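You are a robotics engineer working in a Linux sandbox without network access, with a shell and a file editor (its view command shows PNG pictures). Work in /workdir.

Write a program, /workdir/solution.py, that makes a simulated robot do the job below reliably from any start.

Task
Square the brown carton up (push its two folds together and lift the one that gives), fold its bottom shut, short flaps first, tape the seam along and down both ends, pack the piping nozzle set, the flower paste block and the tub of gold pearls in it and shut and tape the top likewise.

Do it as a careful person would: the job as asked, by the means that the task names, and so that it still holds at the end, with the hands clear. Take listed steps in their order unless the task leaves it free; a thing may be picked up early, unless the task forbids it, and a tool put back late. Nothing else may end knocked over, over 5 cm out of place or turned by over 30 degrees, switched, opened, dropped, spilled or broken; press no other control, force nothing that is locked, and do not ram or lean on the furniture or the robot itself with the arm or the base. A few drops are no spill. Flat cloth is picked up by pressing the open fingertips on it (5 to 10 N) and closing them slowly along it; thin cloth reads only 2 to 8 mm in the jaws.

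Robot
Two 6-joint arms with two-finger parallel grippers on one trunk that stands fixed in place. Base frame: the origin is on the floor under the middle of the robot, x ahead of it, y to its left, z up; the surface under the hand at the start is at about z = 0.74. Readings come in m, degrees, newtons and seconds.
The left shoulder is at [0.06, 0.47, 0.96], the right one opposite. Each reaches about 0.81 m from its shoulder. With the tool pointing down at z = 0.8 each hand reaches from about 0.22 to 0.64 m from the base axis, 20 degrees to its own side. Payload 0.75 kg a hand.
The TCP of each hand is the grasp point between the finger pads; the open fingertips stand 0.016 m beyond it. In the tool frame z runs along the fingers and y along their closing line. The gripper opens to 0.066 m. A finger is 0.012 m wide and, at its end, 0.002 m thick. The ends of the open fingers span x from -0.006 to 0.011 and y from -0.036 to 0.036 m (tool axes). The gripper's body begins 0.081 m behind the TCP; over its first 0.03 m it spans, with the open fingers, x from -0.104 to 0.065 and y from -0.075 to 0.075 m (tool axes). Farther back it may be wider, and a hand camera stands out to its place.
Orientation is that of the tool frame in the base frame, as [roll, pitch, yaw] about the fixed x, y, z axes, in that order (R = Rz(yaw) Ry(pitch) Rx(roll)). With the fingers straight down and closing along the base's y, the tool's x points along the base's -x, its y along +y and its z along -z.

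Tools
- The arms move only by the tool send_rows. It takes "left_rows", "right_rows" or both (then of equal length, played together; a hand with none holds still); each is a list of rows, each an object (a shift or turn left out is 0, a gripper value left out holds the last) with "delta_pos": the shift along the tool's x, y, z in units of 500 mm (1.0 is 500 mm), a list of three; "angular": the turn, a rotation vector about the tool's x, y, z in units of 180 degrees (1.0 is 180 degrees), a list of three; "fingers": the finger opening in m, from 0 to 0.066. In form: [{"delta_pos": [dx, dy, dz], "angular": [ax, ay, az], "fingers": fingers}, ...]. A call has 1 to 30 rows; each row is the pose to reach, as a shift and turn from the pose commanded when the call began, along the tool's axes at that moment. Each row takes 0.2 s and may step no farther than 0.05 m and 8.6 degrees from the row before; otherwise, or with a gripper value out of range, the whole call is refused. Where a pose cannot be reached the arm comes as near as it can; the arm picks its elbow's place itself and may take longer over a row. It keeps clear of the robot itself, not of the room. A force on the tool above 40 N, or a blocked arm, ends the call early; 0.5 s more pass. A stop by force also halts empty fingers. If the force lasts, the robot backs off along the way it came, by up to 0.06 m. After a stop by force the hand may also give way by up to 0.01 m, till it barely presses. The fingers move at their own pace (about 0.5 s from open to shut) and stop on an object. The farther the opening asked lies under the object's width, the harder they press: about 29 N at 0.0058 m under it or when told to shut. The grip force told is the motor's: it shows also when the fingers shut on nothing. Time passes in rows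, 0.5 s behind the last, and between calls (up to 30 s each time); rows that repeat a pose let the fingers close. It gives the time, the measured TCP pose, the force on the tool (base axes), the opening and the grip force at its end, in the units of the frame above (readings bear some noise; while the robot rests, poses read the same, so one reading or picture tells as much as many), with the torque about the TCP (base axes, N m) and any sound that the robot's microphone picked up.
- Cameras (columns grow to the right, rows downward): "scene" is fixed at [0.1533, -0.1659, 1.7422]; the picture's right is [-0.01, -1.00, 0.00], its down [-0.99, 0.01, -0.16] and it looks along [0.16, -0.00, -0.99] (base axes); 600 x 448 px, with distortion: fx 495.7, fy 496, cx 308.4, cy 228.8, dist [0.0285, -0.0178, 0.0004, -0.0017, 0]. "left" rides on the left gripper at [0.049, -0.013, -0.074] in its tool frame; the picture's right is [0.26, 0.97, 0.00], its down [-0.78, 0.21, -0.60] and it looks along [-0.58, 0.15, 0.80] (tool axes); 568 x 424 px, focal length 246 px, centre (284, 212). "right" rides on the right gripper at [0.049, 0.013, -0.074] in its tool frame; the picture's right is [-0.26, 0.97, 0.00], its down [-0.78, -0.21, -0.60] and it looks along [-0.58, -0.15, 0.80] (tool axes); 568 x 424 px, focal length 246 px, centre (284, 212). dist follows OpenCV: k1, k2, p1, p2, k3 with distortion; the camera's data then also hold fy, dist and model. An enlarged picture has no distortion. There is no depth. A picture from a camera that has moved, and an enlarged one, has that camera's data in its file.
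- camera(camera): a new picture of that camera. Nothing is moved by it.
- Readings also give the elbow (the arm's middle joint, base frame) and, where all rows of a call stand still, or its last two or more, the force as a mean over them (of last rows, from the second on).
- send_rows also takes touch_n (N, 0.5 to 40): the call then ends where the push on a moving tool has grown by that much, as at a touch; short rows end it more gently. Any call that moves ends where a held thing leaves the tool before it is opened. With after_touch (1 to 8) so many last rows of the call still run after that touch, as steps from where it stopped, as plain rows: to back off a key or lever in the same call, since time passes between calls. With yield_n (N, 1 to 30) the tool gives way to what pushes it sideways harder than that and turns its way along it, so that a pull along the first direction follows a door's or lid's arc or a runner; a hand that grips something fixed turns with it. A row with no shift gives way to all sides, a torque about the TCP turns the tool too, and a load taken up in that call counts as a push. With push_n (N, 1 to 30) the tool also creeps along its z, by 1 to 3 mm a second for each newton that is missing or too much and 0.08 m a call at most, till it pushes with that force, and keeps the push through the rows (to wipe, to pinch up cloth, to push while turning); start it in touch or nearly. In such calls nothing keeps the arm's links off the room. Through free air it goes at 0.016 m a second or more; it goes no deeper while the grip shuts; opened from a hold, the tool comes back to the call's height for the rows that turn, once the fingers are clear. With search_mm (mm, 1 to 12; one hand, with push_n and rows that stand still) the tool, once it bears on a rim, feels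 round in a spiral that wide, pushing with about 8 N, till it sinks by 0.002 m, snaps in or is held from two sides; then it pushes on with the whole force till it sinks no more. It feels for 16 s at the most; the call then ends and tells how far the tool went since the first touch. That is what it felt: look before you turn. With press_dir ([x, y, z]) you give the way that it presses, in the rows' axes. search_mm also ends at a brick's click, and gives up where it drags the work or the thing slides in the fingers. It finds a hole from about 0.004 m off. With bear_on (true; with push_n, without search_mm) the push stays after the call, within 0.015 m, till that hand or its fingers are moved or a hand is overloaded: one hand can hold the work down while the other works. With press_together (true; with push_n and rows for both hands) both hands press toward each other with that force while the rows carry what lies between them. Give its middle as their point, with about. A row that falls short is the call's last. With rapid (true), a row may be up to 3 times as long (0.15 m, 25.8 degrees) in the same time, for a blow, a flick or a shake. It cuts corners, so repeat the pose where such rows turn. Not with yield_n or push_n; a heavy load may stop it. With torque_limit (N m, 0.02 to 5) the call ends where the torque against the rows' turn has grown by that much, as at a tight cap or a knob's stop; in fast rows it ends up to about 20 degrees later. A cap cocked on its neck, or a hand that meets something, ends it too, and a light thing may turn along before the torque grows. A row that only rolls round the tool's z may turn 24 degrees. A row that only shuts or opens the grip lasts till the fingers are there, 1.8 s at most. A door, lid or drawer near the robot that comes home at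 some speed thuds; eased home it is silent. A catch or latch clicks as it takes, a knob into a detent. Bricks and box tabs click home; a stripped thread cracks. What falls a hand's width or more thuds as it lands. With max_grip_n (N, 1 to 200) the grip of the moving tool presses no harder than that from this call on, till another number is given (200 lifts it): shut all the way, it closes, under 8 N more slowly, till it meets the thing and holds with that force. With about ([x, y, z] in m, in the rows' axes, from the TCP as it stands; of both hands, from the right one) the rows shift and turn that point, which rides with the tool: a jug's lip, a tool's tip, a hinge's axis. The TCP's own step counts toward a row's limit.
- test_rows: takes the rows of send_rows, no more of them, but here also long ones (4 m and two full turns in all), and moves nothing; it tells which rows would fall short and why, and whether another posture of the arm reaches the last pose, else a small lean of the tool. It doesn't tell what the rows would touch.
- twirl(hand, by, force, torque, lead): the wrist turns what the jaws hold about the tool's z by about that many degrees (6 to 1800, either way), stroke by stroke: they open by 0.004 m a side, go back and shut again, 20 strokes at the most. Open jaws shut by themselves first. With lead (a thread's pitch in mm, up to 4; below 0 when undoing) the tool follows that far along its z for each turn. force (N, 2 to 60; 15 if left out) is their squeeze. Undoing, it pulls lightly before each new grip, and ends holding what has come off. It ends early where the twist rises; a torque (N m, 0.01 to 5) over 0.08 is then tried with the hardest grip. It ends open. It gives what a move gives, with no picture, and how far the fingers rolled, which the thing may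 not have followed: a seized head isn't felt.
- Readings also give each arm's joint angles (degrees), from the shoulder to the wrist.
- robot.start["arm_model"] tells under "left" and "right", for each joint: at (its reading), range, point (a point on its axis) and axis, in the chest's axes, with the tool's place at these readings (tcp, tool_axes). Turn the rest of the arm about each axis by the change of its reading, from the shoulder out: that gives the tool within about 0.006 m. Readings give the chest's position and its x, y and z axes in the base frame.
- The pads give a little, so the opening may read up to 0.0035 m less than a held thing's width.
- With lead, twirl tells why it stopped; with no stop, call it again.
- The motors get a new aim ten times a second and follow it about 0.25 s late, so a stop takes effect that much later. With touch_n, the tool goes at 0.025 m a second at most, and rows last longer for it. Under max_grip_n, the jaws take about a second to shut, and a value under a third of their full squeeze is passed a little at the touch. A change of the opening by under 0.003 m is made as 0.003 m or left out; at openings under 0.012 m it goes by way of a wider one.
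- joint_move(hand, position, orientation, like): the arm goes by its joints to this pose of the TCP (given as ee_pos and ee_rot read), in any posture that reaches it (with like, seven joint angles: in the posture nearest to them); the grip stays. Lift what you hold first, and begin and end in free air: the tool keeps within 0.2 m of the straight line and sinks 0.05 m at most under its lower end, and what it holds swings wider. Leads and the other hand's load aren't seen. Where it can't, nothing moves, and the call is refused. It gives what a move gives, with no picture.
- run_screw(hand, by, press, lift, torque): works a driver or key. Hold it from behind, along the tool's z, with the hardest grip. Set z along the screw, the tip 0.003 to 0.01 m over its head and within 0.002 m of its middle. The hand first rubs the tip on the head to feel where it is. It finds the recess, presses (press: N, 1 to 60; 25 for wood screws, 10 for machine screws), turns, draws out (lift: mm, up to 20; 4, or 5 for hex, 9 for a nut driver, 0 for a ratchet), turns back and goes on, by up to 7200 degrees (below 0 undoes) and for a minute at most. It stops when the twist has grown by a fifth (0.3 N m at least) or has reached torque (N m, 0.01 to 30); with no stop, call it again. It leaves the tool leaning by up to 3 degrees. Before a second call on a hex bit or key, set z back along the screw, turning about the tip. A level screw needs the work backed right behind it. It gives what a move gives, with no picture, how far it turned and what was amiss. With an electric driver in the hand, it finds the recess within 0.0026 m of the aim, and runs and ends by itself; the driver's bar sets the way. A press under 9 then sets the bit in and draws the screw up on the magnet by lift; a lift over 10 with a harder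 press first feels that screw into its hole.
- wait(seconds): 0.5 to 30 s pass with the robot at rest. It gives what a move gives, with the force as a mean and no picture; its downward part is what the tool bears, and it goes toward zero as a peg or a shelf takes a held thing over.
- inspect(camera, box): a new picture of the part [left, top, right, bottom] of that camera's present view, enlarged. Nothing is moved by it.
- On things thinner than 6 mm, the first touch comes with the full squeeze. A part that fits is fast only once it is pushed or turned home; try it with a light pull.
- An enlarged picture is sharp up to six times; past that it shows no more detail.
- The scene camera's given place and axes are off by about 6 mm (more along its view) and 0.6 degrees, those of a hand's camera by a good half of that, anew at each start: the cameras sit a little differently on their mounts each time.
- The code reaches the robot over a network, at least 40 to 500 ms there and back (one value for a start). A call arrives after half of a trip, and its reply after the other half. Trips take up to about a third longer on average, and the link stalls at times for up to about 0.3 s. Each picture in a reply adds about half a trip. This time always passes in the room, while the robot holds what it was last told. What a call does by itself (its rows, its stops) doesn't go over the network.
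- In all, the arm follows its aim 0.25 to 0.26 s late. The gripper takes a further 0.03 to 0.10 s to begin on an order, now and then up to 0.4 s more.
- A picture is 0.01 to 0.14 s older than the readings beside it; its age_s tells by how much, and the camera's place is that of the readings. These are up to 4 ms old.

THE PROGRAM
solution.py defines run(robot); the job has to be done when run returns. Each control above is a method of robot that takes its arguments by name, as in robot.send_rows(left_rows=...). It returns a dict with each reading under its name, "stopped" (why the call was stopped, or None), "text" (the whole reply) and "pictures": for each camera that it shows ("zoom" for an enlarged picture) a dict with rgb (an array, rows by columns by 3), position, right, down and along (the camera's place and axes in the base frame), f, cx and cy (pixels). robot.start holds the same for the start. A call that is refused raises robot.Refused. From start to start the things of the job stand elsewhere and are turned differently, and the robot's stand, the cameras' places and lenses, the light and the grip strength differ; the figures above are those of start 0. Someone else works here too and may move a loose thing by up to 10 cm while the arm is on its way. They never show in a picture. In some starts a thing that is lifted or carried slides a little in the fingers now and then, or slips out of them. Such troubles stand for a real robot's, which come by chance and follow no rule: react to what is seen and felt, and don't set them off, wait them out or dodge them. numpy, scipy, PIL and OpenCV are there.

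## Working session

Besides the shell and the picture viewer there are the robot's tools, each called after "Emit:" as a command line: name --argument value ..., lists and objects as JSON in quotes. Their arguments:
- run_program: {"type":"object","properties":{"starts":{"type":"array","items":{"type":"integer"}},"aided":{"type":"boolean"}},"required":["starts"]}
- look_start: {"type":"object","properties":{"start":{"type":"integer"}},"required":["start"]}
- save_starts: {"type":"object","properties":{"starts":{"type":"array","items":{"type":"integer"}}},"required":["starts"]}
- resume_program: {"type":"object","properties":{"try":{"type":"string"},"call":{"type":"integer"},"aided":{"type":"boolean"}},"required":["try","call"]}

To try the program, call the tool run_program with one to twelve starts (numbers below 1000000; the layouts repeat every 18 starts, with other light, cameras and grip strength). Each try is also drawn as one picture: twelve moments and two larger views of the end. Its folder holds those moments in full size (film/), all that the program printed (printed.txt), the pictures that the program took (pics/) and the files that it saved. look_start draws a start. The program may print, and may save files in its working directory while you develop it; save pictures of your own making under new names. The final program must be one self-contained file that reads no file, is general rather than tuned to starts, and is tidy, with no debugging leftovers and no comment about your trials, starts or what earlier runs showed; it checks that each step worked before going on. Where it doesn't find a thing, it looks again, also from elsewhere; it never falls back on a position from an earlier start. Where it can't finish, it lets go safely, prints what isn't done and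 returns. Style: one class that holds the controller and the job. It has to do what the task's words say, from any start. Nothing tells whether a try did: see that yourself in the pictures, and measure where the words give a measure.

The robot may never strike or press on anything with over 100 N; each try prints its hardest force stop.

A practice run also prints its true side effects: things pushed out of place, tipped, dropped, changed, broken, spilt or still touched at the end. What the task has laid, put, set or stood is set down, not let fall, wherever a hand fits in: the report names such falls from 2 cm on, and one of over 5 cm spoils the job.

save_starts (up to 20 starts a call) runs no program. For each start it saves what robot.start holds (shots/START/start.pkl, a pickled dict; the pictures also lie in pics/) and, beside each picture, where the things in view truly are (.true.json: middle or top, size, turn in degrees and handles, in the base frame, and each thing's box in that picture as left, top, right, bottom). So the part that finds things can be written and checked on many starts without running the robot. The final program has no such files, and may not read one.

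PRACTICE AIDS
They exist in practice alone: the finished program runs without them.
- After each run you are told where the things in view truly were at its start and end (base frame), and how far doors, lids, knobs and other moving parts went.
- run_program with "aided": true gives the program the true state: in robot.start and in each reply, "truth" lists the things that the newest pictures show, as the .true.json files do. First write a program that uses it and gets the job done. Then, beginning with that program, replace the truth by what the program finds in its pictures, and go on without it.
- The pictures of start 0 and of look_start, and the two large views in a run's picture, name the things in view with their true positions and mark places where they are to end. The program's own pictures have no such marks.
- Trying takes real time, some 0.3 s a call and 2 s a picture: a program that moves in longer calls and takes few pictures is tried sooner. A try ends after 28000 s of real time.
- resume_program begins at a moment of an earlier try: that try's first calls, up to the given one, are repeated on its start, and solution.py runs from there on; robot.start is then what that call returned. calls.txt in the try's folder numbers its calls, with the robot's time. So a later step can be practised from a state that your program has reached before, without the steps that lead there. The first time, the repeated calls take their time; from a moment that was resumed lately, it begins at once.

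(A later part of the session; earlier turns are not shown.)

```bash
cd /workdir && cat src/a_geom.py src/b_things.py
```

```text
"""Square up a flat carton, tape its bottom, pack three things into it and tape its top."""
from collections import namedtuple
from itertools import cycle, product

import cv2
import numpy as np
from scipy.optimize import least_squares
from scipy.spatial.transform import Rotation

X, Y, Z = np.eye(3)
ZERO = np.zeros(3)
HANDS = ("left", "right")
SIDE = {"left": 1, "right": -1}
TABLE = 0.74


# ---------------------------------------------------------------- geometry

def vec(*values):
    return np.array(values, float)


def unit(a):
    return np.asarray(a, float) / np.linalg.norm(a)


def level(a):
    """The horizontal part of a vector."""
    return a * vec(1, 1, 0)


def sind(degrees):
    return np.sin(np.radians(degrees))


def cosd(degrees):
    return np.cos(np.radians(degrees))


def tand(degrees):
    return np.tan(np.radians(degrees))


def heading(degrees):
    return vec(cosd(degrees), sind(degrees), 0)


def bearing(a):
    return np.degrees(np.arctan2(a[1], a[0]))


def wrap(degrees, period=360):
    return (degrees + period / 2) % period - period / 2


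def spin(axis, degrees):
    return Rotation.from_rotvec(np.radians(degrees) * unit(axis)).as_matrix()


def turn_between(a, b):
    """Rotation vector, in the axes of a, that turns orientation a into b."""
    return Rotation.from_matrix(a.T @ b).as_rotvec()


def axes(z, x):
    """The orientation with this z axis and its x axis as near to x as can be."""
    z = unit(z)
    x = unit(x - z * (x @ z))
    return np.column_stack([x, np.cross(z, x), z])


# ---------------------------------------------------------------- the arms

UPPER_ARM, ELBOW_OFFSET, FOREARM, HAND = 0.30594, np.radians(11.31), 0.3, 0.1997
STIFFNESS = vec(70, 265, 227, 40, 37, 8)                # N m / rad
FRICTION = vec(0.13, 1.27, 1.23, 0.07, 0.14, 0.03)      # N m
LOAD_FRICTION = vec(0.05, 0.24, 0.11, 0.1, 0, 0)        # and this share of a joint's load
SAG = vec(0, 0.47, 0.2, 0.3, 0.18, 0)                   # the share of the arm's weight that bends a joint
TIP = vec(0.0025, 0, 0.016)                             # the fingertips, in tool axes
OPEN = 0.066

# A wanted state of a hand: TCP, orientation, opening, the force it exerts and where (tool axes).
Goal = namedtuple("Goal", "p R fingers force at", defaults=(None, ZERO, TIP))


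def tip_goal(point, R, fingers=None, force=ZERO, at=TIP):
    """The goal that puts a point of the hand, the middle of the fingertips unless told, at this place."""
    return Goal(point - R @ at, R, fingers, force, at)


def leaning(towards, degrees, x):
    """Fingers down, the wrist leaning this way; the tool's x axis (the camera's side) as near to x as can be."""
    return axes(-Z * cosd(degrees) - unit(towards) * sind(degrees), x)


def shifted(goal, by):
    return goal._replace(p=goal.p + by)


def about_y(a):
    return np.array([[np.cos(a), 0, np.sin(a)], [0, 1, 0], [-np.sin(a), 0, np.cos(a)]])


def about_z(a):
    return np.array([[np.cos(a), -np.sin(a), 0], [np.sin(a), np.cos(a), 0], [0, 0, 1]])


def shoulder(hand):
    return vec(0.06, 0.47 * SIDE[hand], 0.96)


def forward(hand, q):
    """TCP, orientation, and a point on and the axis of each joint."""
    m, base = -SIDE[hand], shoulder(hand)
    waist = about_z(m * q[0])
    elbow = base + waist @ about_y(q[1] + ELBOW_OFFSET)[:, 2] * UPPER_ARM
    fore = waist @ about_y(q[1] + q[2])
    wrist = elbow + fore[:, 2] * FOREARM
    rolled = fore @ about_z(m * q[3])
    bent = rolled @ about_y(q[4])
    R = bent @ about_z(m * q[5])
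    points = np.array([base, base, elbow, wrist, wrist, wrist])
    joint_axes = np.array([m * Z, waist[:, 1], waist[:, 1], m * fore[:, 2], rolled[:, 1], m * bent[:, 2]])
    return wrist + R[:, 2] * HAND, R, points, joint_axes


def jacobian(hand, q):
    p, _, points, joint_axes = forward(hand, q)
    return np.vstack([np.cross(joint_axes, p - points).T, joint_axes.T])


def own_weight(hand, q):
    """The torque with which each joint holds the arm up."""
    _, R, points, joint_axes = forward(hand, q)
    masses = ((9, points[2], 2), (10, points[3], 3), (10, points[3] + 0.1 * R[:, 2], 6))
    return sum((np.cross(place - points, weight * Z) * joint_axes).sum(1) * (np.arange(6) < joints) for weight, place, joints in masses)


def stretch(hand, p, R):
    """Distance from shoulder to wrist at this pose."""
    return np.linalg.norm(p - R[:, 2] * HAND - shoulder(hand))


def inverse(hand, p, R, near=None):
    """Joint angles for a pose: those nearest to `near`, else those with the wrist bent down."""
    m, w = -SIDE[hand], p - R[:, 2] * HAND - shoulder(hand)
    d = min(np.linalg.norm(w), UPPER_ARM + FOREARM - 0.002)
    waist, slope = m * np.arctan2(w[1], w[0]), np.arctan2(np.hypot(w[0], w[1]), w[2])
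    upper = slope - np.arccos((UPPER_ARM ** 2 + d * d - FOREARM ** 2) / (2 * UPPER_ARM * d)) - ELBOW_OFFSET
    fore = slope + np.arccos((FOREARM ** 2 + d * d - UPPER_ARM ** 2) / (2 * FOREARM * d))
    M = (about_z(m * waist) @ about_y(fore)).T @ R
    both = [vec(waist, upper, fore - upper, m * np.arctan2(s * M[1, 2], s * M[0, 2]),
                s * np.arccos(np.clip(M[2, 2], -1, 1)), m * np.arctan2(s * M[2, 1], -s * M[2, 0])) for s in (1, -1)]
    if near is None:
        return both[0]
    for q in both:
        q[[3, 5]] += 2 * np.pi * np.round((near - q)[[3, 5]] / (2 * np.pi))
    return min(both, key=lambda q: np.abs(q - near).sum())



# Points on the gripper's rail, housing, camera and open fingers, in tool axes.
BODY = np.array([(x, y, -0.079) for x in (-0.025, 0.025) for y in np.linspace(-0.075, 0.075, 7)]
                + [(x, m * y, z) for m in (-1, 1) for x, y, z in (
                    (-0.065, 0.022, -0.09), (-0.104, 0.022, -0.09), (-0.121, 0.022, -0.12), (0.065, 0.026, -0.062),
                    (-0.03, 0.06, -0.045), (0.02, 0.06, -0.045), (0, 0.047, -0.02), (0, 0.036, 0.016))])
BASE_EDGE = vec(0.174, 0.86)                            # x and z of the upper front edge of the robot's base


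def base_gap(goal):
    """How far the gripper is from the robot's base."""
    return np.linalg.norm(np.maximum((goal.p + BODY @ goal.R.T)[:, ::2] - BASE_EDGE, 0), axis=1).min()


def workable(hand, goal, gap=0.015, reach=0.55):
    """Whether the arm gets to this pose in a good posture and clear of the base."""
    q = np.degrees(inverse(hand, goal.p, goal.R))
    return stretch(hand, goal.p, goal.R) < reach and base_gap(goal) > gap and 14 < q[4] < 120 and max(abs(q[[3, 5]])) < 163


def outward(hand, point):
    """The horizontal direction from the shoulder to a point."""
    return unit(level(point - shoulder(hand)))


def looking_at(hand, point, azimuth, tilt, roll, distance=0.27):
    """A pose from which the hand's camera sees the point; the angles are taken from the arm's own direction."""
    m = SIDE[hand]
    way = spin(Z, m * azimuth) @ outward(hand, point)
    R = leaning(-way, tilt, -way) @ spin(Z, m * roll)
    p = point - R @ (distance * vec(-0.58, 0.15 * m, 0.8) + vec(0.049, -0.013 * m, -0.074))
    p[2] = max(p[2], point[2] + 0.175)
    while stretch(hand, p, R) > 0.53:
        p = p - 0.01 * outward(hand, p - R[:, 2] * HAND)
    while base_gap(Goal(p, R)) < 0.045:
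        p = p + 0.005 * (X + Z)
    return Goal(p, R)


REST = {"left": Goal(vec(0.27, 0.50, 1.08), axes(-Z, -X)), "right": Goal(vec(0.22, -0.62, 1.12), axes(-Z, vec(-1, 0.8, 0)))}

# ---------------------------------------------------------------- the things

HALF_LENGTH, HALF_WIDTH, CARD = 0.105, 0.075, 0.0035    # the carton, inside
SHORT_HINGE, LONG_HINGE, FLAP = 0.047, 0.051, 0.075     # hinges above its middle, length of the flaps
SLOT = 0.002                                            # a flap is shorter than its wall at each side
ON_FLAPS, ON_BOTTOM = TABLE + 0.126, TABLE + 0.0545     # height of its middle


FRONT, LEFT, BACK, RIGHT = range(4)                     # walls and flaps, by where they stand

# How a hand pinches a flap: how far from its middle, and leaning how much along it towards its camera's side.
Pinch = namedtuple("Pinch", "hand flap along lean")
HOLD_FRONT, HOLD_BACK = Pinch("right", FRONT, -0.045, -25), Pinch("left", BACK, 0.045, 25)
BEND_FRONT, BEND_BACK = Pinch("right", FRONT, -0.04, 8), Pinch("left", BACK, 0.045, 8)
BEND_LEFT = Pinch("right", LEFT, 0.0, -15)


class Carton(namedtuple("Carton", "centre u flaps shear", defaults=((0, 0, 0, 0), 90.0))):
    """A standing carton: u runs along its seam to the left, v across it to the back; its upper flaps' angles."""

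    @property
    def v(self):
        return np.cross(self.u, Z)

    def at(self, along, across, up):
        return self.centre + along * self.u + across * self.v + up * Z

    def hinge(self, flap):
        """The middle of an upper flap's hinge, and the outward normal of its wall."""
        slant = sind(self.shear) * self.v - cosd(self.shear) * self.u
        side = 1 if flap in (LEFT, BACK) else -1
        if flap in (FRONT, BACK):
            return self.centre + side * HALF_WIDTH * slant + LONG_HINGE * Z, side * self.v
        return self.centre + side * HALF_LENGTH * self.u + SHORT_HINGE * Z, side * np.cross(Z, slant)

    def on_flap(self, flap, angle, radius, along=0.0, off=CARD / 2):
        """A point on an upper flap at this angle: so far from its hinge, along it and off its inner face."""
        hinge, out = self.hinge(flap)
        sideways = self.u if flap in (FRONT, BACK) else np.cross(out, Z) * np.sign(out @ self.u)
        return hinge + along * sideways + radius * (Z * cosd(angle) - out * sind(angle)) + off * (out * cosd(angle) + Z * sind(angle))

    def folded(self, flap, angle):
        return self._replace(flaps=tuple(angle if k == flap else a for k, a in enumerate(self.flaps)))

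    def moved(self, x):
        return self._replace(centre=vec(x[0], x[1], self.centre[2]), u=heading(x[2]))

    def blocks(self):
        lower = (0 if self.centre[2] > ON_BOTTOM + 0.03 else 90,) * 4
        return [b @ np.array([self.u, self.v, Z]) + self.centre for b in carton_blocks(self.shear, lower, self.flaps)]


def carton_blocks(shear=90.0, bottom=(0, 0, 0, 0), top=(0, 0, 0, 0)):
    """Walls and flaps (front, left, back, right; flaps in degrees from open) in the carton's own axes:
    x along the front wall to the left, y from it to the back wall, z from bottom to top."""
    slant = vec(-cosd(shear), sind(shear), 0)
    corner, blocks = -HALF_LENGTH * X - HALF_WIDTH * slant, []
    for i, (way, length, hinge) in enumerate([(X, 2 * HALF_LENGTH, LONG_HINGE), (slant, 2 * HALF_WIDTH, SHORT_HINGE),
                                              (-X, 2 * HALF_LENGTH, LONG_HINGE), (-slant, 2 * HALF_WIDTH, SHORT_HINGE)]):
        out = np.cross(way, Z)
        blocks.append(block(corner - hinge * Z, length * way, 2 * hinge * Z, CARD * out))
        for end, angle in ((-Z, bottom[i]), (Z, top[i])):
            blocks.append(block(corner + hinge * end + SLOT * way, (length - 2 * SLOT) * way,
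                                FLAP * (end * cosd(angle) - out * sind(angle)), CARD * (out * cosd(angle) + end * sind(angle))))
        corner = corner + length * way
    return blocks


def lying_shape(x):
    """The carton on its front wall; x: that wall's middle (x, y), the bearing of its length, the shear."""
    u = heading(x[2])
    R = np.column_stack([u, Z, np.cross(u, Z)])
    middle = vec(x[0], x[1], TABLE + CARD) + R @ vec(-cosd(x[3]), sind(x[3]), 0) * HALF_WIDTH
    return [b @ R.T + middle for b in carton_blocks(x[3])]


def flat_shape(x):
    return lying_shape(np.r_[x[:3], 2.0])



NOZZLES, PASTE, TUB, GUN, LEAFLET = "piping nozzle set", "flower paste block", "tub of gold pearls", "tape gun", "leaflet"
LEAFLET_LEAN = 30
ITEMS = {NOZZLES: (0.09, 0.052, 0.04, 1.0), PASTE: (0.085, 0.05, 0.034, 2.0), TUB: (0.048, 0.048, 0.064, 0.8)}  # size, weight

# The tape gun, in its own axes from the middle of its roll: x towards the nose, z out of its upper side as it lies.
GUN_LOAD, GUN_LEVEL = (5.2, vec(0.032, -0.015, -0.1)), TABLE + 0.029    # its weight, and where the wrist feels that
ROLLER, GUN_GRIP, HANDLE_TOP = vec(0.1055, -0.0625, 0), vec(-0.0815, -0.0275, -0.003), vec(-0.1255, -0.0275, 0.016)
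GUN_BODY = np.array([c + r * heading(a) + z * Z for c, r in ((ZERO, 0.054), (ROLLER, 0.012), (vec(-0.178, -0.0275, 0), 0.011))
                     for a in range(0, 360, 30) for z in (-0.028, 0.028)])


def gun_grasp(gun, slant):
    """The hand on the handle of the gun as it lies at (x, y, bearing): upright, to drag it, or with the
    camera towards its nose and the fingers slanting that way, which keeps it from sagging when lifted."""
    R = spin(Z, gun[2])
    return Goal(vec(*gun[:2], GUN_LEVEL) + R @ GUN_GRIP, R @ (axes(-Z, -X) if slant is None else axes(vec(sind(slant), 0, -cosd(slant)), X)))


def leaflet_gap(leaflet, points):
    """How far points stay from the leaflet, whose foot has its middle at (x, y, bearing)."""
    x, y, z = ((points - vec(*leaflet[:2], TABLE)) @ spin(Z, leaflet[2])).T
    return np.max([z * sind(LEAFLET_LEAN) - y * cosd(LEAFLET_LEAN), np.abs(x) - 0.21, z - 0.265], 0).min()
```

```bash
cd /workdir && cat src/h_tape.py src/j_job.py src/z_run.py
```

```text
    # ------------------------------------------------------------ the tape

    def take_handle(self, slant):
        """Grips the handle of the gun. Returns the hand's goal on it."""
        gun = self.hover("right", GUN, lambda place: shifted(gun_grasp(place, slant), 0.1 * Z)._replace(fingers=OPEN))
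        hold = gun_grasp(gun, slant)
        self.go(right=[shifted(hold, 0.045 * Z)._replace(fingers=0.05), hold], step=0.015)
        self.grip("right", 0.0)
        self.check_handle()
        if self.home is None:
            self.home = gun
        return hold

    def check_handle(self):
        self.check_grip("right", 0.017, 0.029, "the tape gun's handle")

    def leave_handle(self, place):
        self.load["right"], self.way_down, self.places[GUN] = (0.0, ZERO), None, place
        self.grip("right", OPEN)
        self.go(right=Goal(self.want["right"].p + 0.1 * Z, self.want["right"].R))

    def drag_gun(self, to):
        """Slides the gun over the table by its handle."""
        self.take_handle(None)
        gun = self.places[GUN]
        self.go(right=[gun_grasp(gun + k * (to - gun), None) for k in (0.25, 0.5, 0.75, 1)], step=0.012, turn=4, rest=1)
        self.check_handle()
        self.leave_handle(to)

    def ready_gun(self):
        """Sees to it that the gun lies clear of the carton's place and where the hand can lift it."""
        gun = self.places[GUN]
        to = vec(np.clip(gun[0], 0.455, 0.55), np.clip(gun[1], -0.58, -0.42), 0)
        while True:
            to[2] = bearing(outward("right", vec(*to[:2], 0))) + 22
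            if leaflet_gap(self.places[LEAFLET], vec(*to[:2], GUN_LEVEL) + GUN_BODY @ spin(Z, to[2]).T) > 0.015:
                break
            to[1] -= 0.01
        if np.linalg.norm((to - gun)[:2]) > 0.015 or not -7 < gun[2] - to[2] < 20:
            self.drag_gun(to)

    def return_gun(self):
        """Leaves the gun where it was first taken."""
        for _ in range(3):
            off = self.hover("right", GUN, lambda place: shifted(gun_grasp(place, None), 0.1 * Z)._replace(fingers=OPEN)) - self.home
            if np.linalg.norm(off[:2]) < 0.015 and abs(off[2]) < 8:
                return
            self.drag_gun(self.home)
        raise Setback("the tape gun does not get back to its place")

    def take_gun(self):
        """Lifts the gun. Returns its place and axes in the tool's."""
        self.ready_gun()
        hold, gun = self.take_handle(35), self.places[GUN]
        held = hold.R.T @ (vec(*gun[:2], GUN_LEVEL) - hold.p), hold.R.T @ spin(Z, gun[2])
        self.load["right"] = GUN_LOAD
        self.way_down = [{"right": shifted(hold, by)} for by in (0.24 * Z - 0.04 * X, 0.03 * Z, -0.004 * Z)]
        self.go(right=shifted(hold, 0.025 * Z), step=0.008, rest=2)
        self.check_handle()
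        self.go(**self.way_down[0], step=0.02)
        self.check_handle()
        return held

    def gauge_gun(self, held, upright=False):
        """How the gun sits in the jaws now: by the hand's camera or, while it is upright, by the scene's."""
        p, R = self.pose("right")
        place, turn = p + R @ held[0], R @ held[1]
        if upright:
            found = fit_held(self.look("scene", place, 0.14), upright_pattern(), place, turn, vec(0.03, 0.08, 0.01, 0.003, 0.003, 0.008))
        else:
            found = fit_held(self.look("right"), held_pattern(), place, turn, vec(0.03, 0.09, 0.05, 0.007, 0.002, 0.006))
        self.note_gun(held, (R.T @ (found[0] - p), R.T @ found[1]), found[2])
        return (R.T @ (found[0] - p), R.T @ found[1]) if found[2] > 1.5 else held

    def put_gun(self, held):
        def over(held, up):
            R = spin(Z, gun[2]) @ held[1].T
            return Goal(vec(*gun[:2], GUN_LEVEL + up) - R @ held[0], R)

        gun = self.places[GUN]
        self.go(right=shifted(over(held, 0.22), -0.04 * X), by_joints=True)
        self.go(right=over(held, 0.07), step=0.02)
        down = over(self.gauge_gun(held), 0)
        self.go(right=[shifted(down, 0.02 * Z), down, down._replace(force=-GUN_LOAD[0] * Z, at=GUN_LOAD[1])], step=0.009, rest=1)
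        self.want["right"] = down
        self.leave_handle(gun)

    def hold_down(self, box, beside):
        """The left hand's press on the shut flaps: astride the seam, or beside it on the back flap."""
        if beside:
            return tip_goal(box.at(0.05, 0.056, 0.0545), axes(-Z - box.v * tand(38) - box.u * tand(20), box.u), 0.0, -14 * Z)
        return tip_goal(box.at(0.05, 0, 0.0545), axes(-Z - box.u * tand(30), box.u), OPEN, -14 * Z)

    def run_tape(self, box, held):
        """Rolls tape up the right wall, along the seam and down the left wall, and cuts it there.
        Returns how the gun sits in the jaws."""
        def seat():
            """The roller's place and the gun's axes in the tool's; a push on a wall twists the handle and spreads the jaws."""
            R = held[1] @ spin(Z, sense * np.clip(4500 * (self.opening("right") - shut), 0, 10))
            return held[0] + held[1] @ GUN_GRIP + R @ (ROLLER - GUN_GRIP), R

        def roller(along, up, tilt, push=0.0, press=0.0):
            nose, back = box.u * sind(tilt) - Z * cosd(tilt), -box.u * cosd(tilt) - Z * sind(tilt)
            R = np.column_stack([nose, back, np.cross(nose, back)]) @ seat()[1].T
            return tip_goal(box.at(along, 0, up), R, None, push * box.u - press * Z, seat()[0])

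        def roll(*where, step=0.007, turn=5):
            """Returns where the roller has got to, along the seam and above the carton's middle."""
            self.go(right=roller(*where), step=step, turn=turn)
            p, R = self.pose("right")
            self.gunshow(where, box, seat())
            return (p + R @ seat()[0] - box.centre) @ np.column_stack([box.u, Z])

        def touch(along, up, tilt, way):
            """Feels along a way for the carton. Returns how far that was."""
            return self.feel(way, 0.06, right=roller(along, up, tilt))["right"]

        wall, top = HALF_LENGTH + CARD + 0.012, LONG_HINGE + CARD + 0.012
        sense, shut = 0, self.opening("right")
        self.go(right=roller(-0.14, 0.085, 24), by_joints=True, turn=6, rest=1)
        self.check_handle()
        held = self.gauge_gun(self.gauge_gun(held), upright=True)
        shut = self.opening("right")
        self.go(right=[roller(-wall - 0.02, 0.04, 28), roller(-wall - 0.02, 0.004, 30)], step=0.015)
        first, sense = touch(-wall - 0.016, 0.004, 30, box.u) - wall - 0.016, 1
        for push in (3, 4.5, 5.5):
            along, up = roll(first, 0.004, 30, push)
        climb = [along]
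        for aim in np.arange(0.018, top + 0.04, 0.008):
            along, up = roll(first, aim, 30, 5.5 if up < top - 0.034 else 3.5)
            if along > np.median(climb) + 0.011:
                break
            climb.append(along)
        else:
            raise Setback("the roller does not get over the edge")
        along, sense = np.clip(along, np.median(climb) + 0.03, np.median(climb) + 0.04), 0
        up = max(up, top + 0.008)
        top = up - touch(along, up, 28, -Z)
        along, top = roll(along + 0.002, top, 27, 1.5, 5)
        self.expect(top > LONG_HINGE - 0.004, "the roller slid off the edge")
        along, top = roll(along + 0.004, top, 24, 2, 8)
        along, top = roll(-0.04, top, 10, 2, 8)
        roll(-0.04, top, 10, 0, 8)
        beside = self.hold_down(box, True)
        self.go(left=[Goal(self.want["left"].p + 0.02 * Z, self.want["left"].R), shifted(beside._replace(force=ZERO), 0.025 * Z)], step=0.02)
        self.go(left=beside, step=0.01)
        for along, tilt in ((-0.005, 2), (0.03, -7), (0.06, -14), (0.085, -22)):
            top = roll(along, top, tilt, 1.5, 8, step=0.009)[1]
        for along, tilt in ((0.092, -38), (0.099, -55)):
            top = roll(along, top, tilt, 0.5, 6)[1]
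        for aim in np.arange(0.106, 0.165, 0.006):
            along, up = roll(aim, top - np.clip(aim - 0.112, 0, 0.016), -55, 0, 5.5)
            if up < top - 0.013:
                break
        self.expect(up < top - 0.013, "the roller does not get over the far edge")
        along = roll(along, top - 0.024, -55)[0]
        last, sense = along - touch(along, top - 0.024, -55, -box.u), -1
        for push in (-3, -4.5, -5.5):
            roll(last, top - 0.026, -55, push)
        for down in (0.038, 0.05, 0.064):
            up = roll(last, top - down, -55, -5.5)[1]
        down, self.heard = up < top - 0.045, ""
        for tilt in (-45, -38, -31, -24):
            roll(last, top - 0.064, tilt, -4.5, turn=3)
            if "snap" in self.heard:
                break
        cut, sense = "snap" in self.heard, 0
        self.go(right=[roller(0.145, 0.01, -30), roller(0.15, 0.1, -25), roller(0.05, 0.15, -15), roller(-0.1, 0.15, 5)], step=0.022)
        self.expect(down and cut, "the tape was not laid down the far end and cut")
        return held

    def check_tape(self):
        """Looks at each end of the carton with a hand's camera."""
        box, taped = self.box, []
        for hand, aside, roll in (("left", 0.0, 25), ("right", -0.06, 230)):
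            m = SIDE[hand]
            camera, target = box.at(0.245 * m, aside, 0.17), box.at(0.09 * m, 0, 0.045)
            R = axes(target - camera, axes(target - camera, -Z) @ heading(roll)) @ spin(Y, 17)
            self.go(**{hand: Goal(camera - R @ vec(0.049, 0, -0.074), R, OPEN)}, by_joints=True, rest=1)
            view = self.look(hand)
            seam = np.array([box.at(m * along, 0, LONG_HINGE + CARD) for along in np.arange(0, 0.1, 0.012)])
            end = np.array([box.at(m * (HALF_LENGTH + CARD), 0, up) for up in np.arange(0.042, -0.02, -0.008)])
            self.note_tape(hand, tape_contrast(view, seam, box.v), tape_contrast(view, end, box.v))
            taped += [np.mean(tape_contrast(view, points, box.v) < 0.15) < 0.4 for points in (seam, end[:4])]
        self.view_carton(*HANDS)
        self.expect(all(taped), "the tape does not cover the seam and both ends")

    def lift_off(self):
        """Takes the left hand off the shut flaps."""
        if self.want["left"].force.any():
            p, R = self.pose("left")
            self.go(left=[Goal(p + 0.03 * Z, R), Goal(p + 0.08 * Z + 0.03 * self.box.v, R)])
        self.view_carton(*HANDS)

    def tape_seam(self):
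        if self.opening("left") < OPEN / 2 or not self.want["left"].force.any():
            self.lift_off()
            self.press_shut()
        self.put_gun(self.run_tape(self.view_carton("right"), self.take_gun()))
        self.lift_off()
        self.check_tape()

    def seal(self):
        """Shuts the carton's upper end and tapes it."""
        self.attempt(self.shut)
        self.mark("shut")
        self.attempt(self.tape_seam, hands=["right"])

    # ------------------------------------------------------------ the job

    def depth(self):
        """How far ahead the table is free: the x of the leaflet's foot, behind the carton's right end."""
        x, y, turn = self.places[LEAFLET]
        return x + (-0.2 - y) / tand(turn)

    def spot(self, purpose):
        """Where the carton is to stand, so that the hands and the gun have room between the base and the leaflet."""
        room = np.clip((self.depth() - 0.483) / 0.11, 0, 1)
        x, y, turn, height = {"bottom": (0.325 + 0.012 * room, -0.078 + 0.02 * room, 134 + 4 * room, ON_FLAPS),
                              "turning": (0.34, -0.01, 175, ON_FLAPS),
                              "packing": (0.335, 0.05, 140, ON_BOTTOM),
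                              "top": (0.32 + 0.03 * room, -0.11 + 0.035 * room, 125 + 9 * room, ON_BOTTOM)}[purpose]
        return Carton(vec(max(x, self.depth() - 0.33), y, height), heading(turn), (90 if purpose == "turning" else 0,) * 4)

    def prepare(self):
        """Finds everything, and clears the middle of the table."""
        self.wake()
        self.tube = np.r_[self.attempt(self.calibrate), 2]
        for name in (LEAFLET, GUN, *ITEMS):
            self.attempt(self.seek, name, tries=2)
        self.rest(*HANDS)
        x = max(0.335, self.depth() - 0.315)
        self.parking = [vec(x + dx, y) for dx, y in ((0.18, 0.345), (0.09, 0.345), (0.17, 0.25), (0.0, 0.345), (0.08, 0.25), (0.26, 0.3))]
        for name in (PASTE, NOZZLES, TUB):
            self.attempt(self.park, name, tries=4, hands=["left"])
        self.rest("left")
        self.attempt(self.ready_gun, hands=["right"])

    def seal_bottom(self):
        self.attempt(self.start_fold)
        self.seal()

    def fill(self):
        self.attempt(self.carry_open, self.spot("packing"), (BEND_BACK, BEND_FRONT), (-15, -30, -38, -38, -30))
        self.view_carton(*HANDS)
        for name, side in ((NOZZLES, 1), (PASTE, -1), (TUB, 0)):
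            self.attempt(self.pack, name, side, tries=4, hands=["left"])

    def seal_top(self):
        self.attempt(self.carry_open, self.spot("top"), (HOLD_BACK, HOLD_FRONT), (-15, 0, 8, 0))
        self.seal()

    def steps(self):
        return [("clear the table", self.prepare),
                ("square the carton up", lambda: self.attempt(self.square_up, tries=5)),
                ("shut and tape its bottom", self.seal_bottom),
                ("turn it over", lambda: self.attempt(self.turn_over)),
                ("pack the three things", self.fill),
                ("shut and tape its top", self.seal_top),
                ("put the tape gun back", lambda: self.attempt(self.return_gun, hands=["right"]))]

    def run(self):
        steps = self.steps()
        for done, (_, step) in enumerate(steps):
            try:
                step()
            except Setback as setback:
                print(f"Giving up, as {setback}. Not done: {'; '.join(what for what, _ in steps[done:])}.")
                break
        self.back_off(*HANDS)


def run(robot):
    CartonJob(robot).run()
```

```bash
cd /workdir && cat src/g_flaps.py src/i_turn.py
```

```text
    # ------------------------------------------------------------ the flaps

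    def check_pinch(self, hand):
        self.check_grip(hand, 0.0008, 0.012, "the flap")

    def pinch_pose(self, box, pinch, angle, radius=0.056, fingers=None):
        """A hand astride a flap that stands at this angle."""
        out, side = box.hinge(pinch.flap)[1], box.v if pinch.flap == LEFT else box.u
        R = axes((out * sind(angle) - Z * cosd(angle)) * cosd(pinch.lean) - side * sind(pinch.lean), np.sign(pinch.lean) * side)
        return Goal(box.on_flap(pinch.flap, angle, radius, pinch.along + (radius - 0.056) * tand(pinch.lean)), R, fingers)

    def pinch(self, *pinches):
        def hands(radius, fingers):
            return {pinch.hand: self.pinch_pose(self.box, pinch, self.box.flaps[pinch.flap], radius, fingers) for pinch in pinches}

        self.go(**hands(0.135, 0.055), by_joints=True)
        self.confirm_carton()
        self.go(**hands(0.056, None), step=0.02)
        self.move(**hands(0.056, 0.0), rest=3)
        for pinch in pinches:
            self.check_pinch(pinch.hand)

    def let_go(self, *hands):
        """Opens pinches and draws the hands off the flaps."""
        self.move(**{h: self.want[h]._replace(fingers=0.045) for h in hands}, rest=3)
        self.go(**{h: shifted(self.want[h], -0.075 * self.want[h].R[:, 2]) for h in hands}, step=0.025)

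    def view_carton(self, *hands):
        """Takes these hands out of the view, each to its own side of the carton, and finds the carton anew."""
        self.go(**{h: Goal(vec(0.26 if h == "left" else 0.34, self.box.centre[1] + 0.29 * SIDE[h], 1.07), axes(-Z, -X - SIDE[h] * Y))
                   for h in hands}, by_joints=True)
        self.box = self.find_carton(self.box)
        return self.box

    def start_fold(self):
        """Bends the left short flap in by a pinch, which keeps the limp tube from shearing."""
        box = self.view_carton(*HANDS)
        self.pinch(BEND_LEFT)
        self.go(right=[self.pinch_pose(box, BEND_LEFT, angle) for angle in (15, 30, 45, 55)], step=0.012, turn=5, rest=2)
        self.go(right=[self.pinch_pose(box, BEND_LEFT, angle) for angle in (40, 22)], step=0.015)
        self.let_go("right")
        self.box = box.folded(LEFT, 22)

    def press_flap(self, hand, box, flap, end, finger):
        """Pushes a flap down as fast as it follows, while the other hand keeps the carton in its place.
        finger(angle, off) is the pushing hand's goal. Returns the carton and the angle reached."""
        holder = "left" if hand == "right" else "right"
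        (hinge, out), held, angle = box.hinge(flap), self.pose(holder)[0], box.flaps[flap]
        self.go(**{hand: [finger(angle, 0.02), finger(angle, 0.006)]}, step=0.015)
        angles = []
        while True:
            drift, lead = level(self.pose(holder)[0] - held), self.want[hand].p - self.pose(hand)[0]
            arm = self.tip(hand) - hinge - drift
            radius = max(0.01, np.hypot(arm @ out, arm[2]))
            angles.append(90 + wrap(np.degrees(np.arctan2(-arm @ out, arm[2]) + np.arcsin(0.0045 / radius)) - 90))
            self.trace(angles[-1], radius, drift @ out, lead)
            if angles[-1] > end - 1 or np.linalg.norm(lead) > 0.02 and angles[-1] < max(angles[:-2], default=-90) + 4 or len(angles) > 20:
                return box._replace(centre=box.centre + drift), angles[-1]
            goal = finger(min(angles[-1] + 16, end + 3), 0.0045)
            self.go(**{hand: shifted(goal, 0.5 * drift + lead * min(1.0, 0.045 / (np.linalg.norm(lead) + 1e-9))),
                       holder: shifted(self.want[holder], -0.5 * drift)}, step=0.012)

    def fold_short(self, flap):
        """While the other hand holds a long flap, pokes a short flap well past shut, so that it stays down."""
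        hand, holder = ("left", "right") if flap == LEFT else ("right", "left")
        box = self.view_carton(hand)
        s, out, holding = -SIDE[hand], box.hinge(flap)[1], self.want[holder]

        def poke(angle, off):
            radius, along, tilt, lean = (np.interp(angle, (30, 75, 115, 150), column) for column in (
                (0.06, 0.058, 0.048, 0.043), (0.048, 0.04, 0.025, 0.025), (18, 20, 10, -3), (32, 18, 14, 14)))
            R = axes(-Z - out * tand(tilt) + s * box.v * tand(lean), -s * box.v)
            return tip_goal(box.on_flap(flap, angle, radius, s * along, off), R, 0.0)

        self.go(**{hand: shifted(poke(box.flaps[flap], 0.03), 0.04 * Z)}, by_joints=True)
        angle = self.press_flap(hand, box, flap, 152, poke)[1]
        self.box = box.folded(flap, 0.62 * angle - 2)
        self.call("wait", seconds=15)
        self.go(**{hand: [poke(angle - 30, 0.0045), poke(80, 0.006), shifted(poke(80, 0.006), 0.08 * Z)], holder: holding}, step=0.02)
        self.check_pinch(holder)

    def fold_long(self):
        """The right hand pushes the front flap down and holds it, the left the back flap; it stays astride the seam."""
        def pusher(flap, R, radius, along):
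            finger = TIP + 0.0335 * Y * np.sign(R[:, 1] @ box.v)
            return lambda angle, off: tip_goal(box.on_flap(flap, angle, radius, along, off), R, OPEN, at=finger)

        box = self.view_carton("right")
        front = pusher(FRONT, axes(-Z + box.v * tand(17) + box.u * tand(12), box.u), 0.06, -0.02)
        self.go(right=shifted(front(box.flaps[FRONT], 0.03), 0.05 * Z), by_joints=True)
        box, angle = self.press_flap("right", box, FRONT, 90, front)
        if angle < 80:
            self.box = box._replace(flaps=(max(0.0, 0.6 * angle - 9), 70, 0, 70))
            raise Setback("the front flap does not go down")
        self.grip("left", OPEN)
        box, angle = self.press_flap("left", box, BACK, 90, pusher(BACK, axes(-Z - box.u * tand(30), box.u), 0.047, 0.05))
        if angle < 80:
            self.box = box._replace(flaps=(49, 85, max(0.0, 0.6 * angle - 9), 85))
            raise Setback("the back flap does not go down")
        self.go(right=[shifted(Goal(*self.pose("right")), by) for by in (0.05 * Z - 0.01 * box.v, 0.12 * (Z - box.u) - 0.05 * box.v)])
        self.box = box._replace(flaps=(90,) * 4)

    def press_shut(self):
        """Brings the left hand down astride the seam, on long flaps that have been folded before."""
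        hold = self.hold_down(self.box, False)
        self.go(left=shifted(hold._replace(force=ZERO), 0.08 * Z), by_joints=True)
        self.go(left=[shifted(hold._replace(force=ZERO), 0.015 * Z), hold], step=0.01, rest=1)
        self.expect(self.pose("left")[0][2] < hold.p[2] + 0.012, "the long flaps do not go down")
        self.box = self.box._replace(flaps=(90,) * 4)

    def shut(self):
        """Folds the upper flaps in, the short ones first; the left hand stays on them."""
        self.view_carton(*HANDS)
        if min(self.box.flaps) > 30:
            return self.press_shut()
        left_open = self.box.flaps[LEFT] < 75
        if left_open:
            self.pinch(HOLD_FRONT)
            self.fold_short(LEFT)
            self.view_carton("left")
        self.pinch(HOLD_BACK)
        if left_open:
            self.let_go("right")
        if self.box.flaps[RIGHT] < 75:
            self.fold_short(RIGHT)
        self.fold_long()
        self.view_carton("right")
        self.go(left=self.hold_down(self.box, False)._replace(p=self.pose("left")[0]), step=0.01)

    # ------------------------------------------------------------ moving the carton

    def on_walls(self, box, height, gap=0.002, force=0.0, tilts=(0, 0), roll=0, fingers=None, swing=0):
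        """Both hands' fingertips at this height on the middles of the long walls."""
        return {h: tip_goal(level(box.centre) + height * Z + s * (HALF_WIDTH + CARD + gap) * box.v,
                            spin(Z, swing) @ axes(-s * box.v * cosd(tilt) - Z * sind(tilt), spin(box.v, roll) @ box.u),
                            fingers, -s * force * box.v)
                for (h, s), tilt in zip(SIDE.items(), tilts)}

    def check_between(self):
        span = np.linalg.norm(self.tip("left") - self.tip("right"))
        self.note_span(span)
        self.expect(span > 0.135, "the carton is not between the hands")

    def carry(self, to):
        """Takes the carton, bottom up, between the fingertips and sets it down elsewhere."""
        def hands(box, up, gap, force=0.0):
            return self.on_walls(box._replace(centre=box.at(0.012 + gap / 2, 0, 0)), box.centre[2] + up, gap, force, (42, 58), fingers=0.0, swing=7)

        box = self.box
        self.go(**hands(box, 0.1, 0.06), by_joints=True)
        self.confirm_carton()
        self.go_through([hands(box, 0.033, 0.04), hands(box, 0.033, 0.012)])
        self.go(**hands(box, 0.033, 0.002, 7), step=0.006)
        self.box = to
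        self.go_through([hands(box, 0.048, 0.002, 7), hands(to, 0.048, 0.002, 7), hands(to, 0.031, 0.002, 7)], step=0.012, turn=4)
        self.go_through([hands(to, 0.031, 0.002), hands(to, 0.033, 0.04), hands(to, 0.06, 0.09)], step=0.015)

    def turn_over(self):
        """Lifts the carton between the fingertips, rolls it end over end and stands it on its bottom."""
        grasp, aloft, spot = TABLE + 0.1, TABLE + 0.178, self.spot("turning")
        landed = TABLE + (ON_FLAPS - grasp) + (ON_BOTTOM - TABLE)
        box = self.view_carton(*HANDS)
        if box.centre[2] == ON_BOTTOM:
            return
        for _ in range(2):
            if np.linalg.norm(box.centre - spot.centre) < 0.025 and box.u @ spot.u > cosd(12):
                break
            self.carry(spot)
            box = self.box = self.find_carton(spot)
        self.go(**self.on_walls(box, grasp + 0.01, 0.035, fingers=0.03), step=0.02)
        self.confirm_carton()
        self.go(**self.on_walls(box, grasp, 0.012), step=0.02)
        self.settle(*HANDS)
        self.go(**self.on_walls(box, grasp, force=8), step=0.006)
        self.check_between()
        self.go(**self.on_walls(box, aloft, force=8), step=0.015)
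        self.check_between()
        self.go_through([self.on_walls(box, aloft, force=8, roll=roll) for roll in range(10, 181, 10)], turn=5)
        self.check_between()
        self.box = Carton(level(box.centre) + ON_BOTTOM * Z, box.u)
        self.go(**self.on_walls(box, landed + 0.02, 0.005, 8, (15, 15), 180), step=0.015)
        self.go(**self.on_walls(box, landed - 0.004, 0.005, 8, (15, 15), 180), step=0.006)
        self.go_through([self.on_walls(box, height, gap, 0, (tilt, tilt), 180) for height, gap, tilt in (
            (landed - 0.002, 0.006, 15), (landed + 0.005, 0.04, 20), (landed + 0.15, 0.08, 35))], step=0.018)
        self.view_carton(*HANDS)

    def carry_open(self, to, pinches, angles):
        """Pinches both long flaps, bends them through these angles and carries the open carton by them."""
        def hands(box, angle, up=0.0):
            return {pinch.hand: shifted(self.pinch_pose(box, pinch, angle), up * Z) for pinch in pinches}

        box = self.view_carton(*HANDS)
        self.pinch(*pinches)
        self.go_through([hands(box, angle) for angle in angles], step=0.012, turn=5)
        self.box = to.folded(FRONT, angles[-1]).folded(BACK, angles[-1])
        self.go_through([hands(box, angles[-1], 0.014), hands(to, angles[-1], 0.014), hands(to, angles[-1])], step=0.014, turn=4)
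        for h in HANDS:
            self.check_pinch(h)
        self.let_go(*HANDS)
```

```bash
cd /workdir && cat src/d_survey.py src/e_items.py
```

```text
    # ------------------------------------------------------------ survey

    def find_flat(self):
        """The flat carton as (x, y, bearing) of its front wall, and the picture that shows it best."""
        middle, turn = best_rectangle(self.look(), TABLE + 0.01, 0.36, 0.25, range(15, 150, 3))
        middle = middle + TABLE * Z
        view = self.look("scene", middle, 0.23)
        flat, _, share = fit_outline(view, flat_shape, np.r_[(middle + 0.075 * heading(turn))[:2], turn], vec(0.02, 0.02, 5), (25, 8, 3))
        self.expect(share > 0.3, "the flat carton is not seen")
        return flat, view

    def calibrate(self):
        """Learns the offsets of joints and cameras by looking at the flat carton from several sides."""
        flat, view = self.find_flat()
        middle, shots = vec(*flat[:2], TABLE + 0.005) - 0.075 * heading(flat[2]), [(view, "scene", None)]
        for h in HANDS:
            for angles in SURVEY:
                self.go(**{h: looking_at(h, middle, *angles)}, by_joints=True, rest=1)
                shots.append((self.snap(h), h, self.read_joints(h)))
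            self.rest(h)
        again, _, share = fit_outline(self.look("scene", middle, 0.23), flat_shape, flat, vec(0.02, 0.02, 5), (8, 3))
        self.expect(share > 0.3 and (np.abs(again - flat) < (0.002, 0.002, 0.7)).all(), "the carton was moved during the survey")
        errors, flat, sound = solve_errors(shots, flat)
        self.expect(sound, "the survey's pictures do not agree")
        for h in HANDS:
            self.model[h] = self.model[h] + errors[h][:6] - self.errors[h][:6]
            self.want[h] = Goal(*forward(h, self.model[h])[:2])
        self.errors = errors
        return flat

    def find_tube(self, guess):
        """The carton on its front wall, flat or opened: x, y and bearing of that wall, and the shear."""
        view = self.look("scene", vec(*guess[:2], TABLE + 0.05) - 0.04 * heading(guess[2]), 0.26)
        fits = [fit_outline(view, lying_shape, rough_place(view, lying_shape, np.r_[guess[:3], shear], range(-24, 25, 6)),
                            vec(0.02, 0.02, 5, 20), (20, 8, 3), 2.5) for shear in (10, 45, 87)]
        tube, _, self.share = max(fits, key=lambda fit: fit[2])
        if self.share < 0.45 or tube[3] < 15:
            return np.r_[self.find_flat()[0], 2]
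        return tube

    def find_carton(self, guess):
        """The standing carton, near where it is expected and with its flaps about as they are believed to be."""
        box, self.share = fit_carton(self.look("scene", guess.centre, 0.22), guess)
        if self.share < 0.4:
            raise Setback("the carton is not seen")
        return box

    def confirm(self, shape, place):
        """With the hands near it, makes sure that the carton has not been moved from this place (x, y, bearing)."""
        view, spread = self.look("scene", np.vstack(shape(place)).mean(0), 0.23), vec(0.02, 0.02, 5)
        here = fit_outline(view, shape, place, spread / 8, (4,), 2.5)[2]
        other, _, there = fit_outline(view, shape, rough_place(view, shape, place, range(-24, 25, 6)), spread, (20, 8, 3), 2.5)
        self.note_confirm(other - place, here, there)
        self.expect(there < here + 0.15 or (np.abs(other - place) < (0.012, 0.012, 6)).all(), "the carton has been moved")

    def confirm_carton(self):
        self.confirm(lambda x: self.box.moved(x).blocks(), np.r_[self.box.centre[:2], bearing(self.box.u)])

    def seek(self, name):
        """Finds a thing anywhere: in the scene's picture, else with a hand's camera from several places."""
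        hand, low, high, turns, sights = WHERE[name]
        place, likeness = find_pattern(self.look(), name, low, high, turns)
        if name != LEAFLET:
            view = self.look("scene", vec(*place[:2], TABLE + 0.04), 0.2 if name == GUN else 0.09)
            place, likeness = find_pattern(view, name, place[:2] - 0.03, place[:2] + 0.03, turns)
        for sight in sights:
            if likeness > SURE[name]:
                break
            self.go(**{hand: looking_at(hand, *sight)}, by_joints=True, rest=1)
            place, likeness = find_pattern(self.look(hand), name, low, high, turns)
        self.note_found("seek", name, place, likeness)
        self.expect(likeness > SURE[name], f"the {name} is not seen")
        self.places[name] = place

    def hover(self, hand, name, above):
        """Takes the hand over a thing, where above(place) is its goal, till its camera shows the thing there."""
        for _ in range(4):
            before = self.places[name]
            self.go(**{hand: above(before)}, by_joints=True, rest=1)
            self.settle(hand)
            place, likeness = find_pattern(self.look(hand), name, before[:2] - 0.11, before[:2] + 0.11, WHERE[name][3])
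            self.note_found("hover", name, place, likeness)
            if likeness < SURE[name]:
                self.go(**{hand: shifted(self.want[hand], 0.08 * Z)})
                self.rest(hand)
                self.seek(name)
                place = self.places[name]
            self.places[name] = place
            if likeness > SURE[name] and np.linalg.norm((place - before)[:2]) < 0.02 and (name == TUB or abs(wrap(place[2] - before[2], 180)) < 15):
                return place
            if likeness < SURE[name] and np.linalg.norm((place - before)[:2]) < 0.008:
                self.go(**{hand: above(place)}, by_joints=True, rest=1)
                return place
        raise Setback(f"the {name} does not stay in its place")

    # ------------------------------------------------------------ the three things

    def check_item(self, name):
        self.check_grip("left", ITEMS[name][1] - 0.007, ITEMS[name][1] + 0.005, f"the {name}")

    def pick(self, name, grasp):
        """Takes a thing up, a little way; grasp(place) is the hand's goal on it. Returns that goal."""
        def above(place):
            hold = grasp(place)
            return shifted(hold, 0.03 * Z - 0.05 * hold.R[:, 2])

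        hold = grasp(self.hover("left", name, above))
        self.go(left=[shifted(hold, 0.03 * Z), hold], step=0.012)
        self.grip("left", 0.0)
        self.check_item(name)
        self.load["left"], hold = (ITEMS[name][3], ZERO), hold._replace(fingers=None)
        self.way_down = [{"left": shifted(hold, up * Z)} for up in (0.2, 0.02, 0)]
        self.go(left=shifted(hold, 0.02 * Z), step=0.007, rest=2)
        self.check_item(name)
        return hold

    def release(self, name):
        self.check_item(name)
        self.load["left"], self.way_down = (0.0, ZERO), None
        self.grip("left", OPEN)

    def park(self, name):
        """Sets a thing aside on a free place, its length along y."""
        def grasp_at(point, along, lean, tilt=0):
            return Goal(point, axes(-Z, along) @ spin(Y, lean) @ spin(X, tilt), OPEN)

        def grasps(place):
            ways = [heading(place[2] + a) for a in range(0, 360, 30 if name == TUB else 180)]
            options = []
            for along, lean, tilt, raised in product(ways, (0, 12, -12, 25, -25, 35, -35, 43, -43), (0, 7, -7, 12, -12), (0, 0.005)):
                hold = grasp_at(vec(*place[:2], height + raised), along, lean, tilt)
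                if workable("left", hold, 0.008):
                    for way in (Y, -Y):
                        down = grasp_at(vec(*free, height + raised), way, lean)._replace(fingers=None)
                        roll = inverse("left", *hold[:2])[5], inverse("left", *down[:2])[5]
                        if workable("left", down):
                            options.append((abs(lean) / 12 + abs(tilt) / 4 + raised / 0.004 + abs(roll[0] - roll[1]) / 2 + abs(roll[0]) / 4, hold, down))
            if not options:
                raise Setback(f"the {name} is out of reach")
            return min(options, key=lambda o: o[0])[1:]

        height, others = TABLE + ITEMS[name][2] - 0.002, [self.places[other][:2] for other in ITEMS if other != name]
        free = max(self.parking, key=lambda spot: min(0.085, *(np.linalg.norm(spot - other) for other in others)))
        hold = self.pick(name, lambda place: grasps(place)[0])
        down = grasps(self.places[name])[1]
        self.go(left=shifted(hold, 0.08 * Z), step=0.02)
        self.go(left=shifted(down, 0.08 * Z), by_joints=True, step=0.025)
        self.go(left=shifted(down, 0.02 * Z), step=0.02)
        self.go(left=shifted(down, -0.002 * Z), step=0.008)
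        self.release(name)
        self.places[name] = np.r_[free, 90]
        self.go(left=shifted(down, 0.1 * Z))

    def pack(self, name, side):
        """Sets a thing down in the carton: in the middle (side 0), or towards one end, tilted to keep the gripper off that wall."""
        _, width, height, _ = ITEMS[name]
        grasp = Goal(vec(-0.012 * abs(side), 0, height - 0.002), axes(-Z, X) @ spin(Y, -22))

        def hand(foot, R, fingers=None):
            return Goal(foot + R @ grasp.p, R @ grasp.R, fingers)

        def on_table(place):
            return hand(vec(*place[:2], TABLE), spin(Z, 90 if name == TUB else place[2] % 180), OPEN)

        def handy(place):
            return workable("left", on_table(place)) and (name == TUB or abs(place[2] % 180 - 90) < 40)

        def checked(place):
            self.expect(handy(place), f"the {name} lies awkwardly")
            return on_table(place)

        def inside(up, share):
            R, edge = spin(box.v, 24 * side * share) @ axes(Z, box.v), side * width / 2
            pivot = box.at(0.062 * side * share - edge, -0.018 if side else -0.03, up - LONG_HINGE + CARD)
            return hand(pivot + R @ (edge * Y), R)

        if not handy(self.places[name]):
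            self.park(name)
        box = self.view_carton("left")
        hold = self.pick(name, checked)
        self.go(left=shifted(hold, 0.2 * Z), step=0.02)
        self.confirm_carton()
        self.check_item(name)
        way_in = [shifted(inside(0.2, 0), 0.01 * box.v), inside(0.12, 0), inside(0.07, 0.1), inside(0.035, 0.65), inside(0.012, 1)]
        self.go(left=way_in[0], step=0.025, rest=1)
        self.settle("left")
        self.go(left=way_in[1:], step=0.012, turn=4, rest=1)
        self.go(left=inside(-0.001, 1), step=0.005)
        self.release(name)
        self.go(left=way_in[::-1], step=0.018)
```

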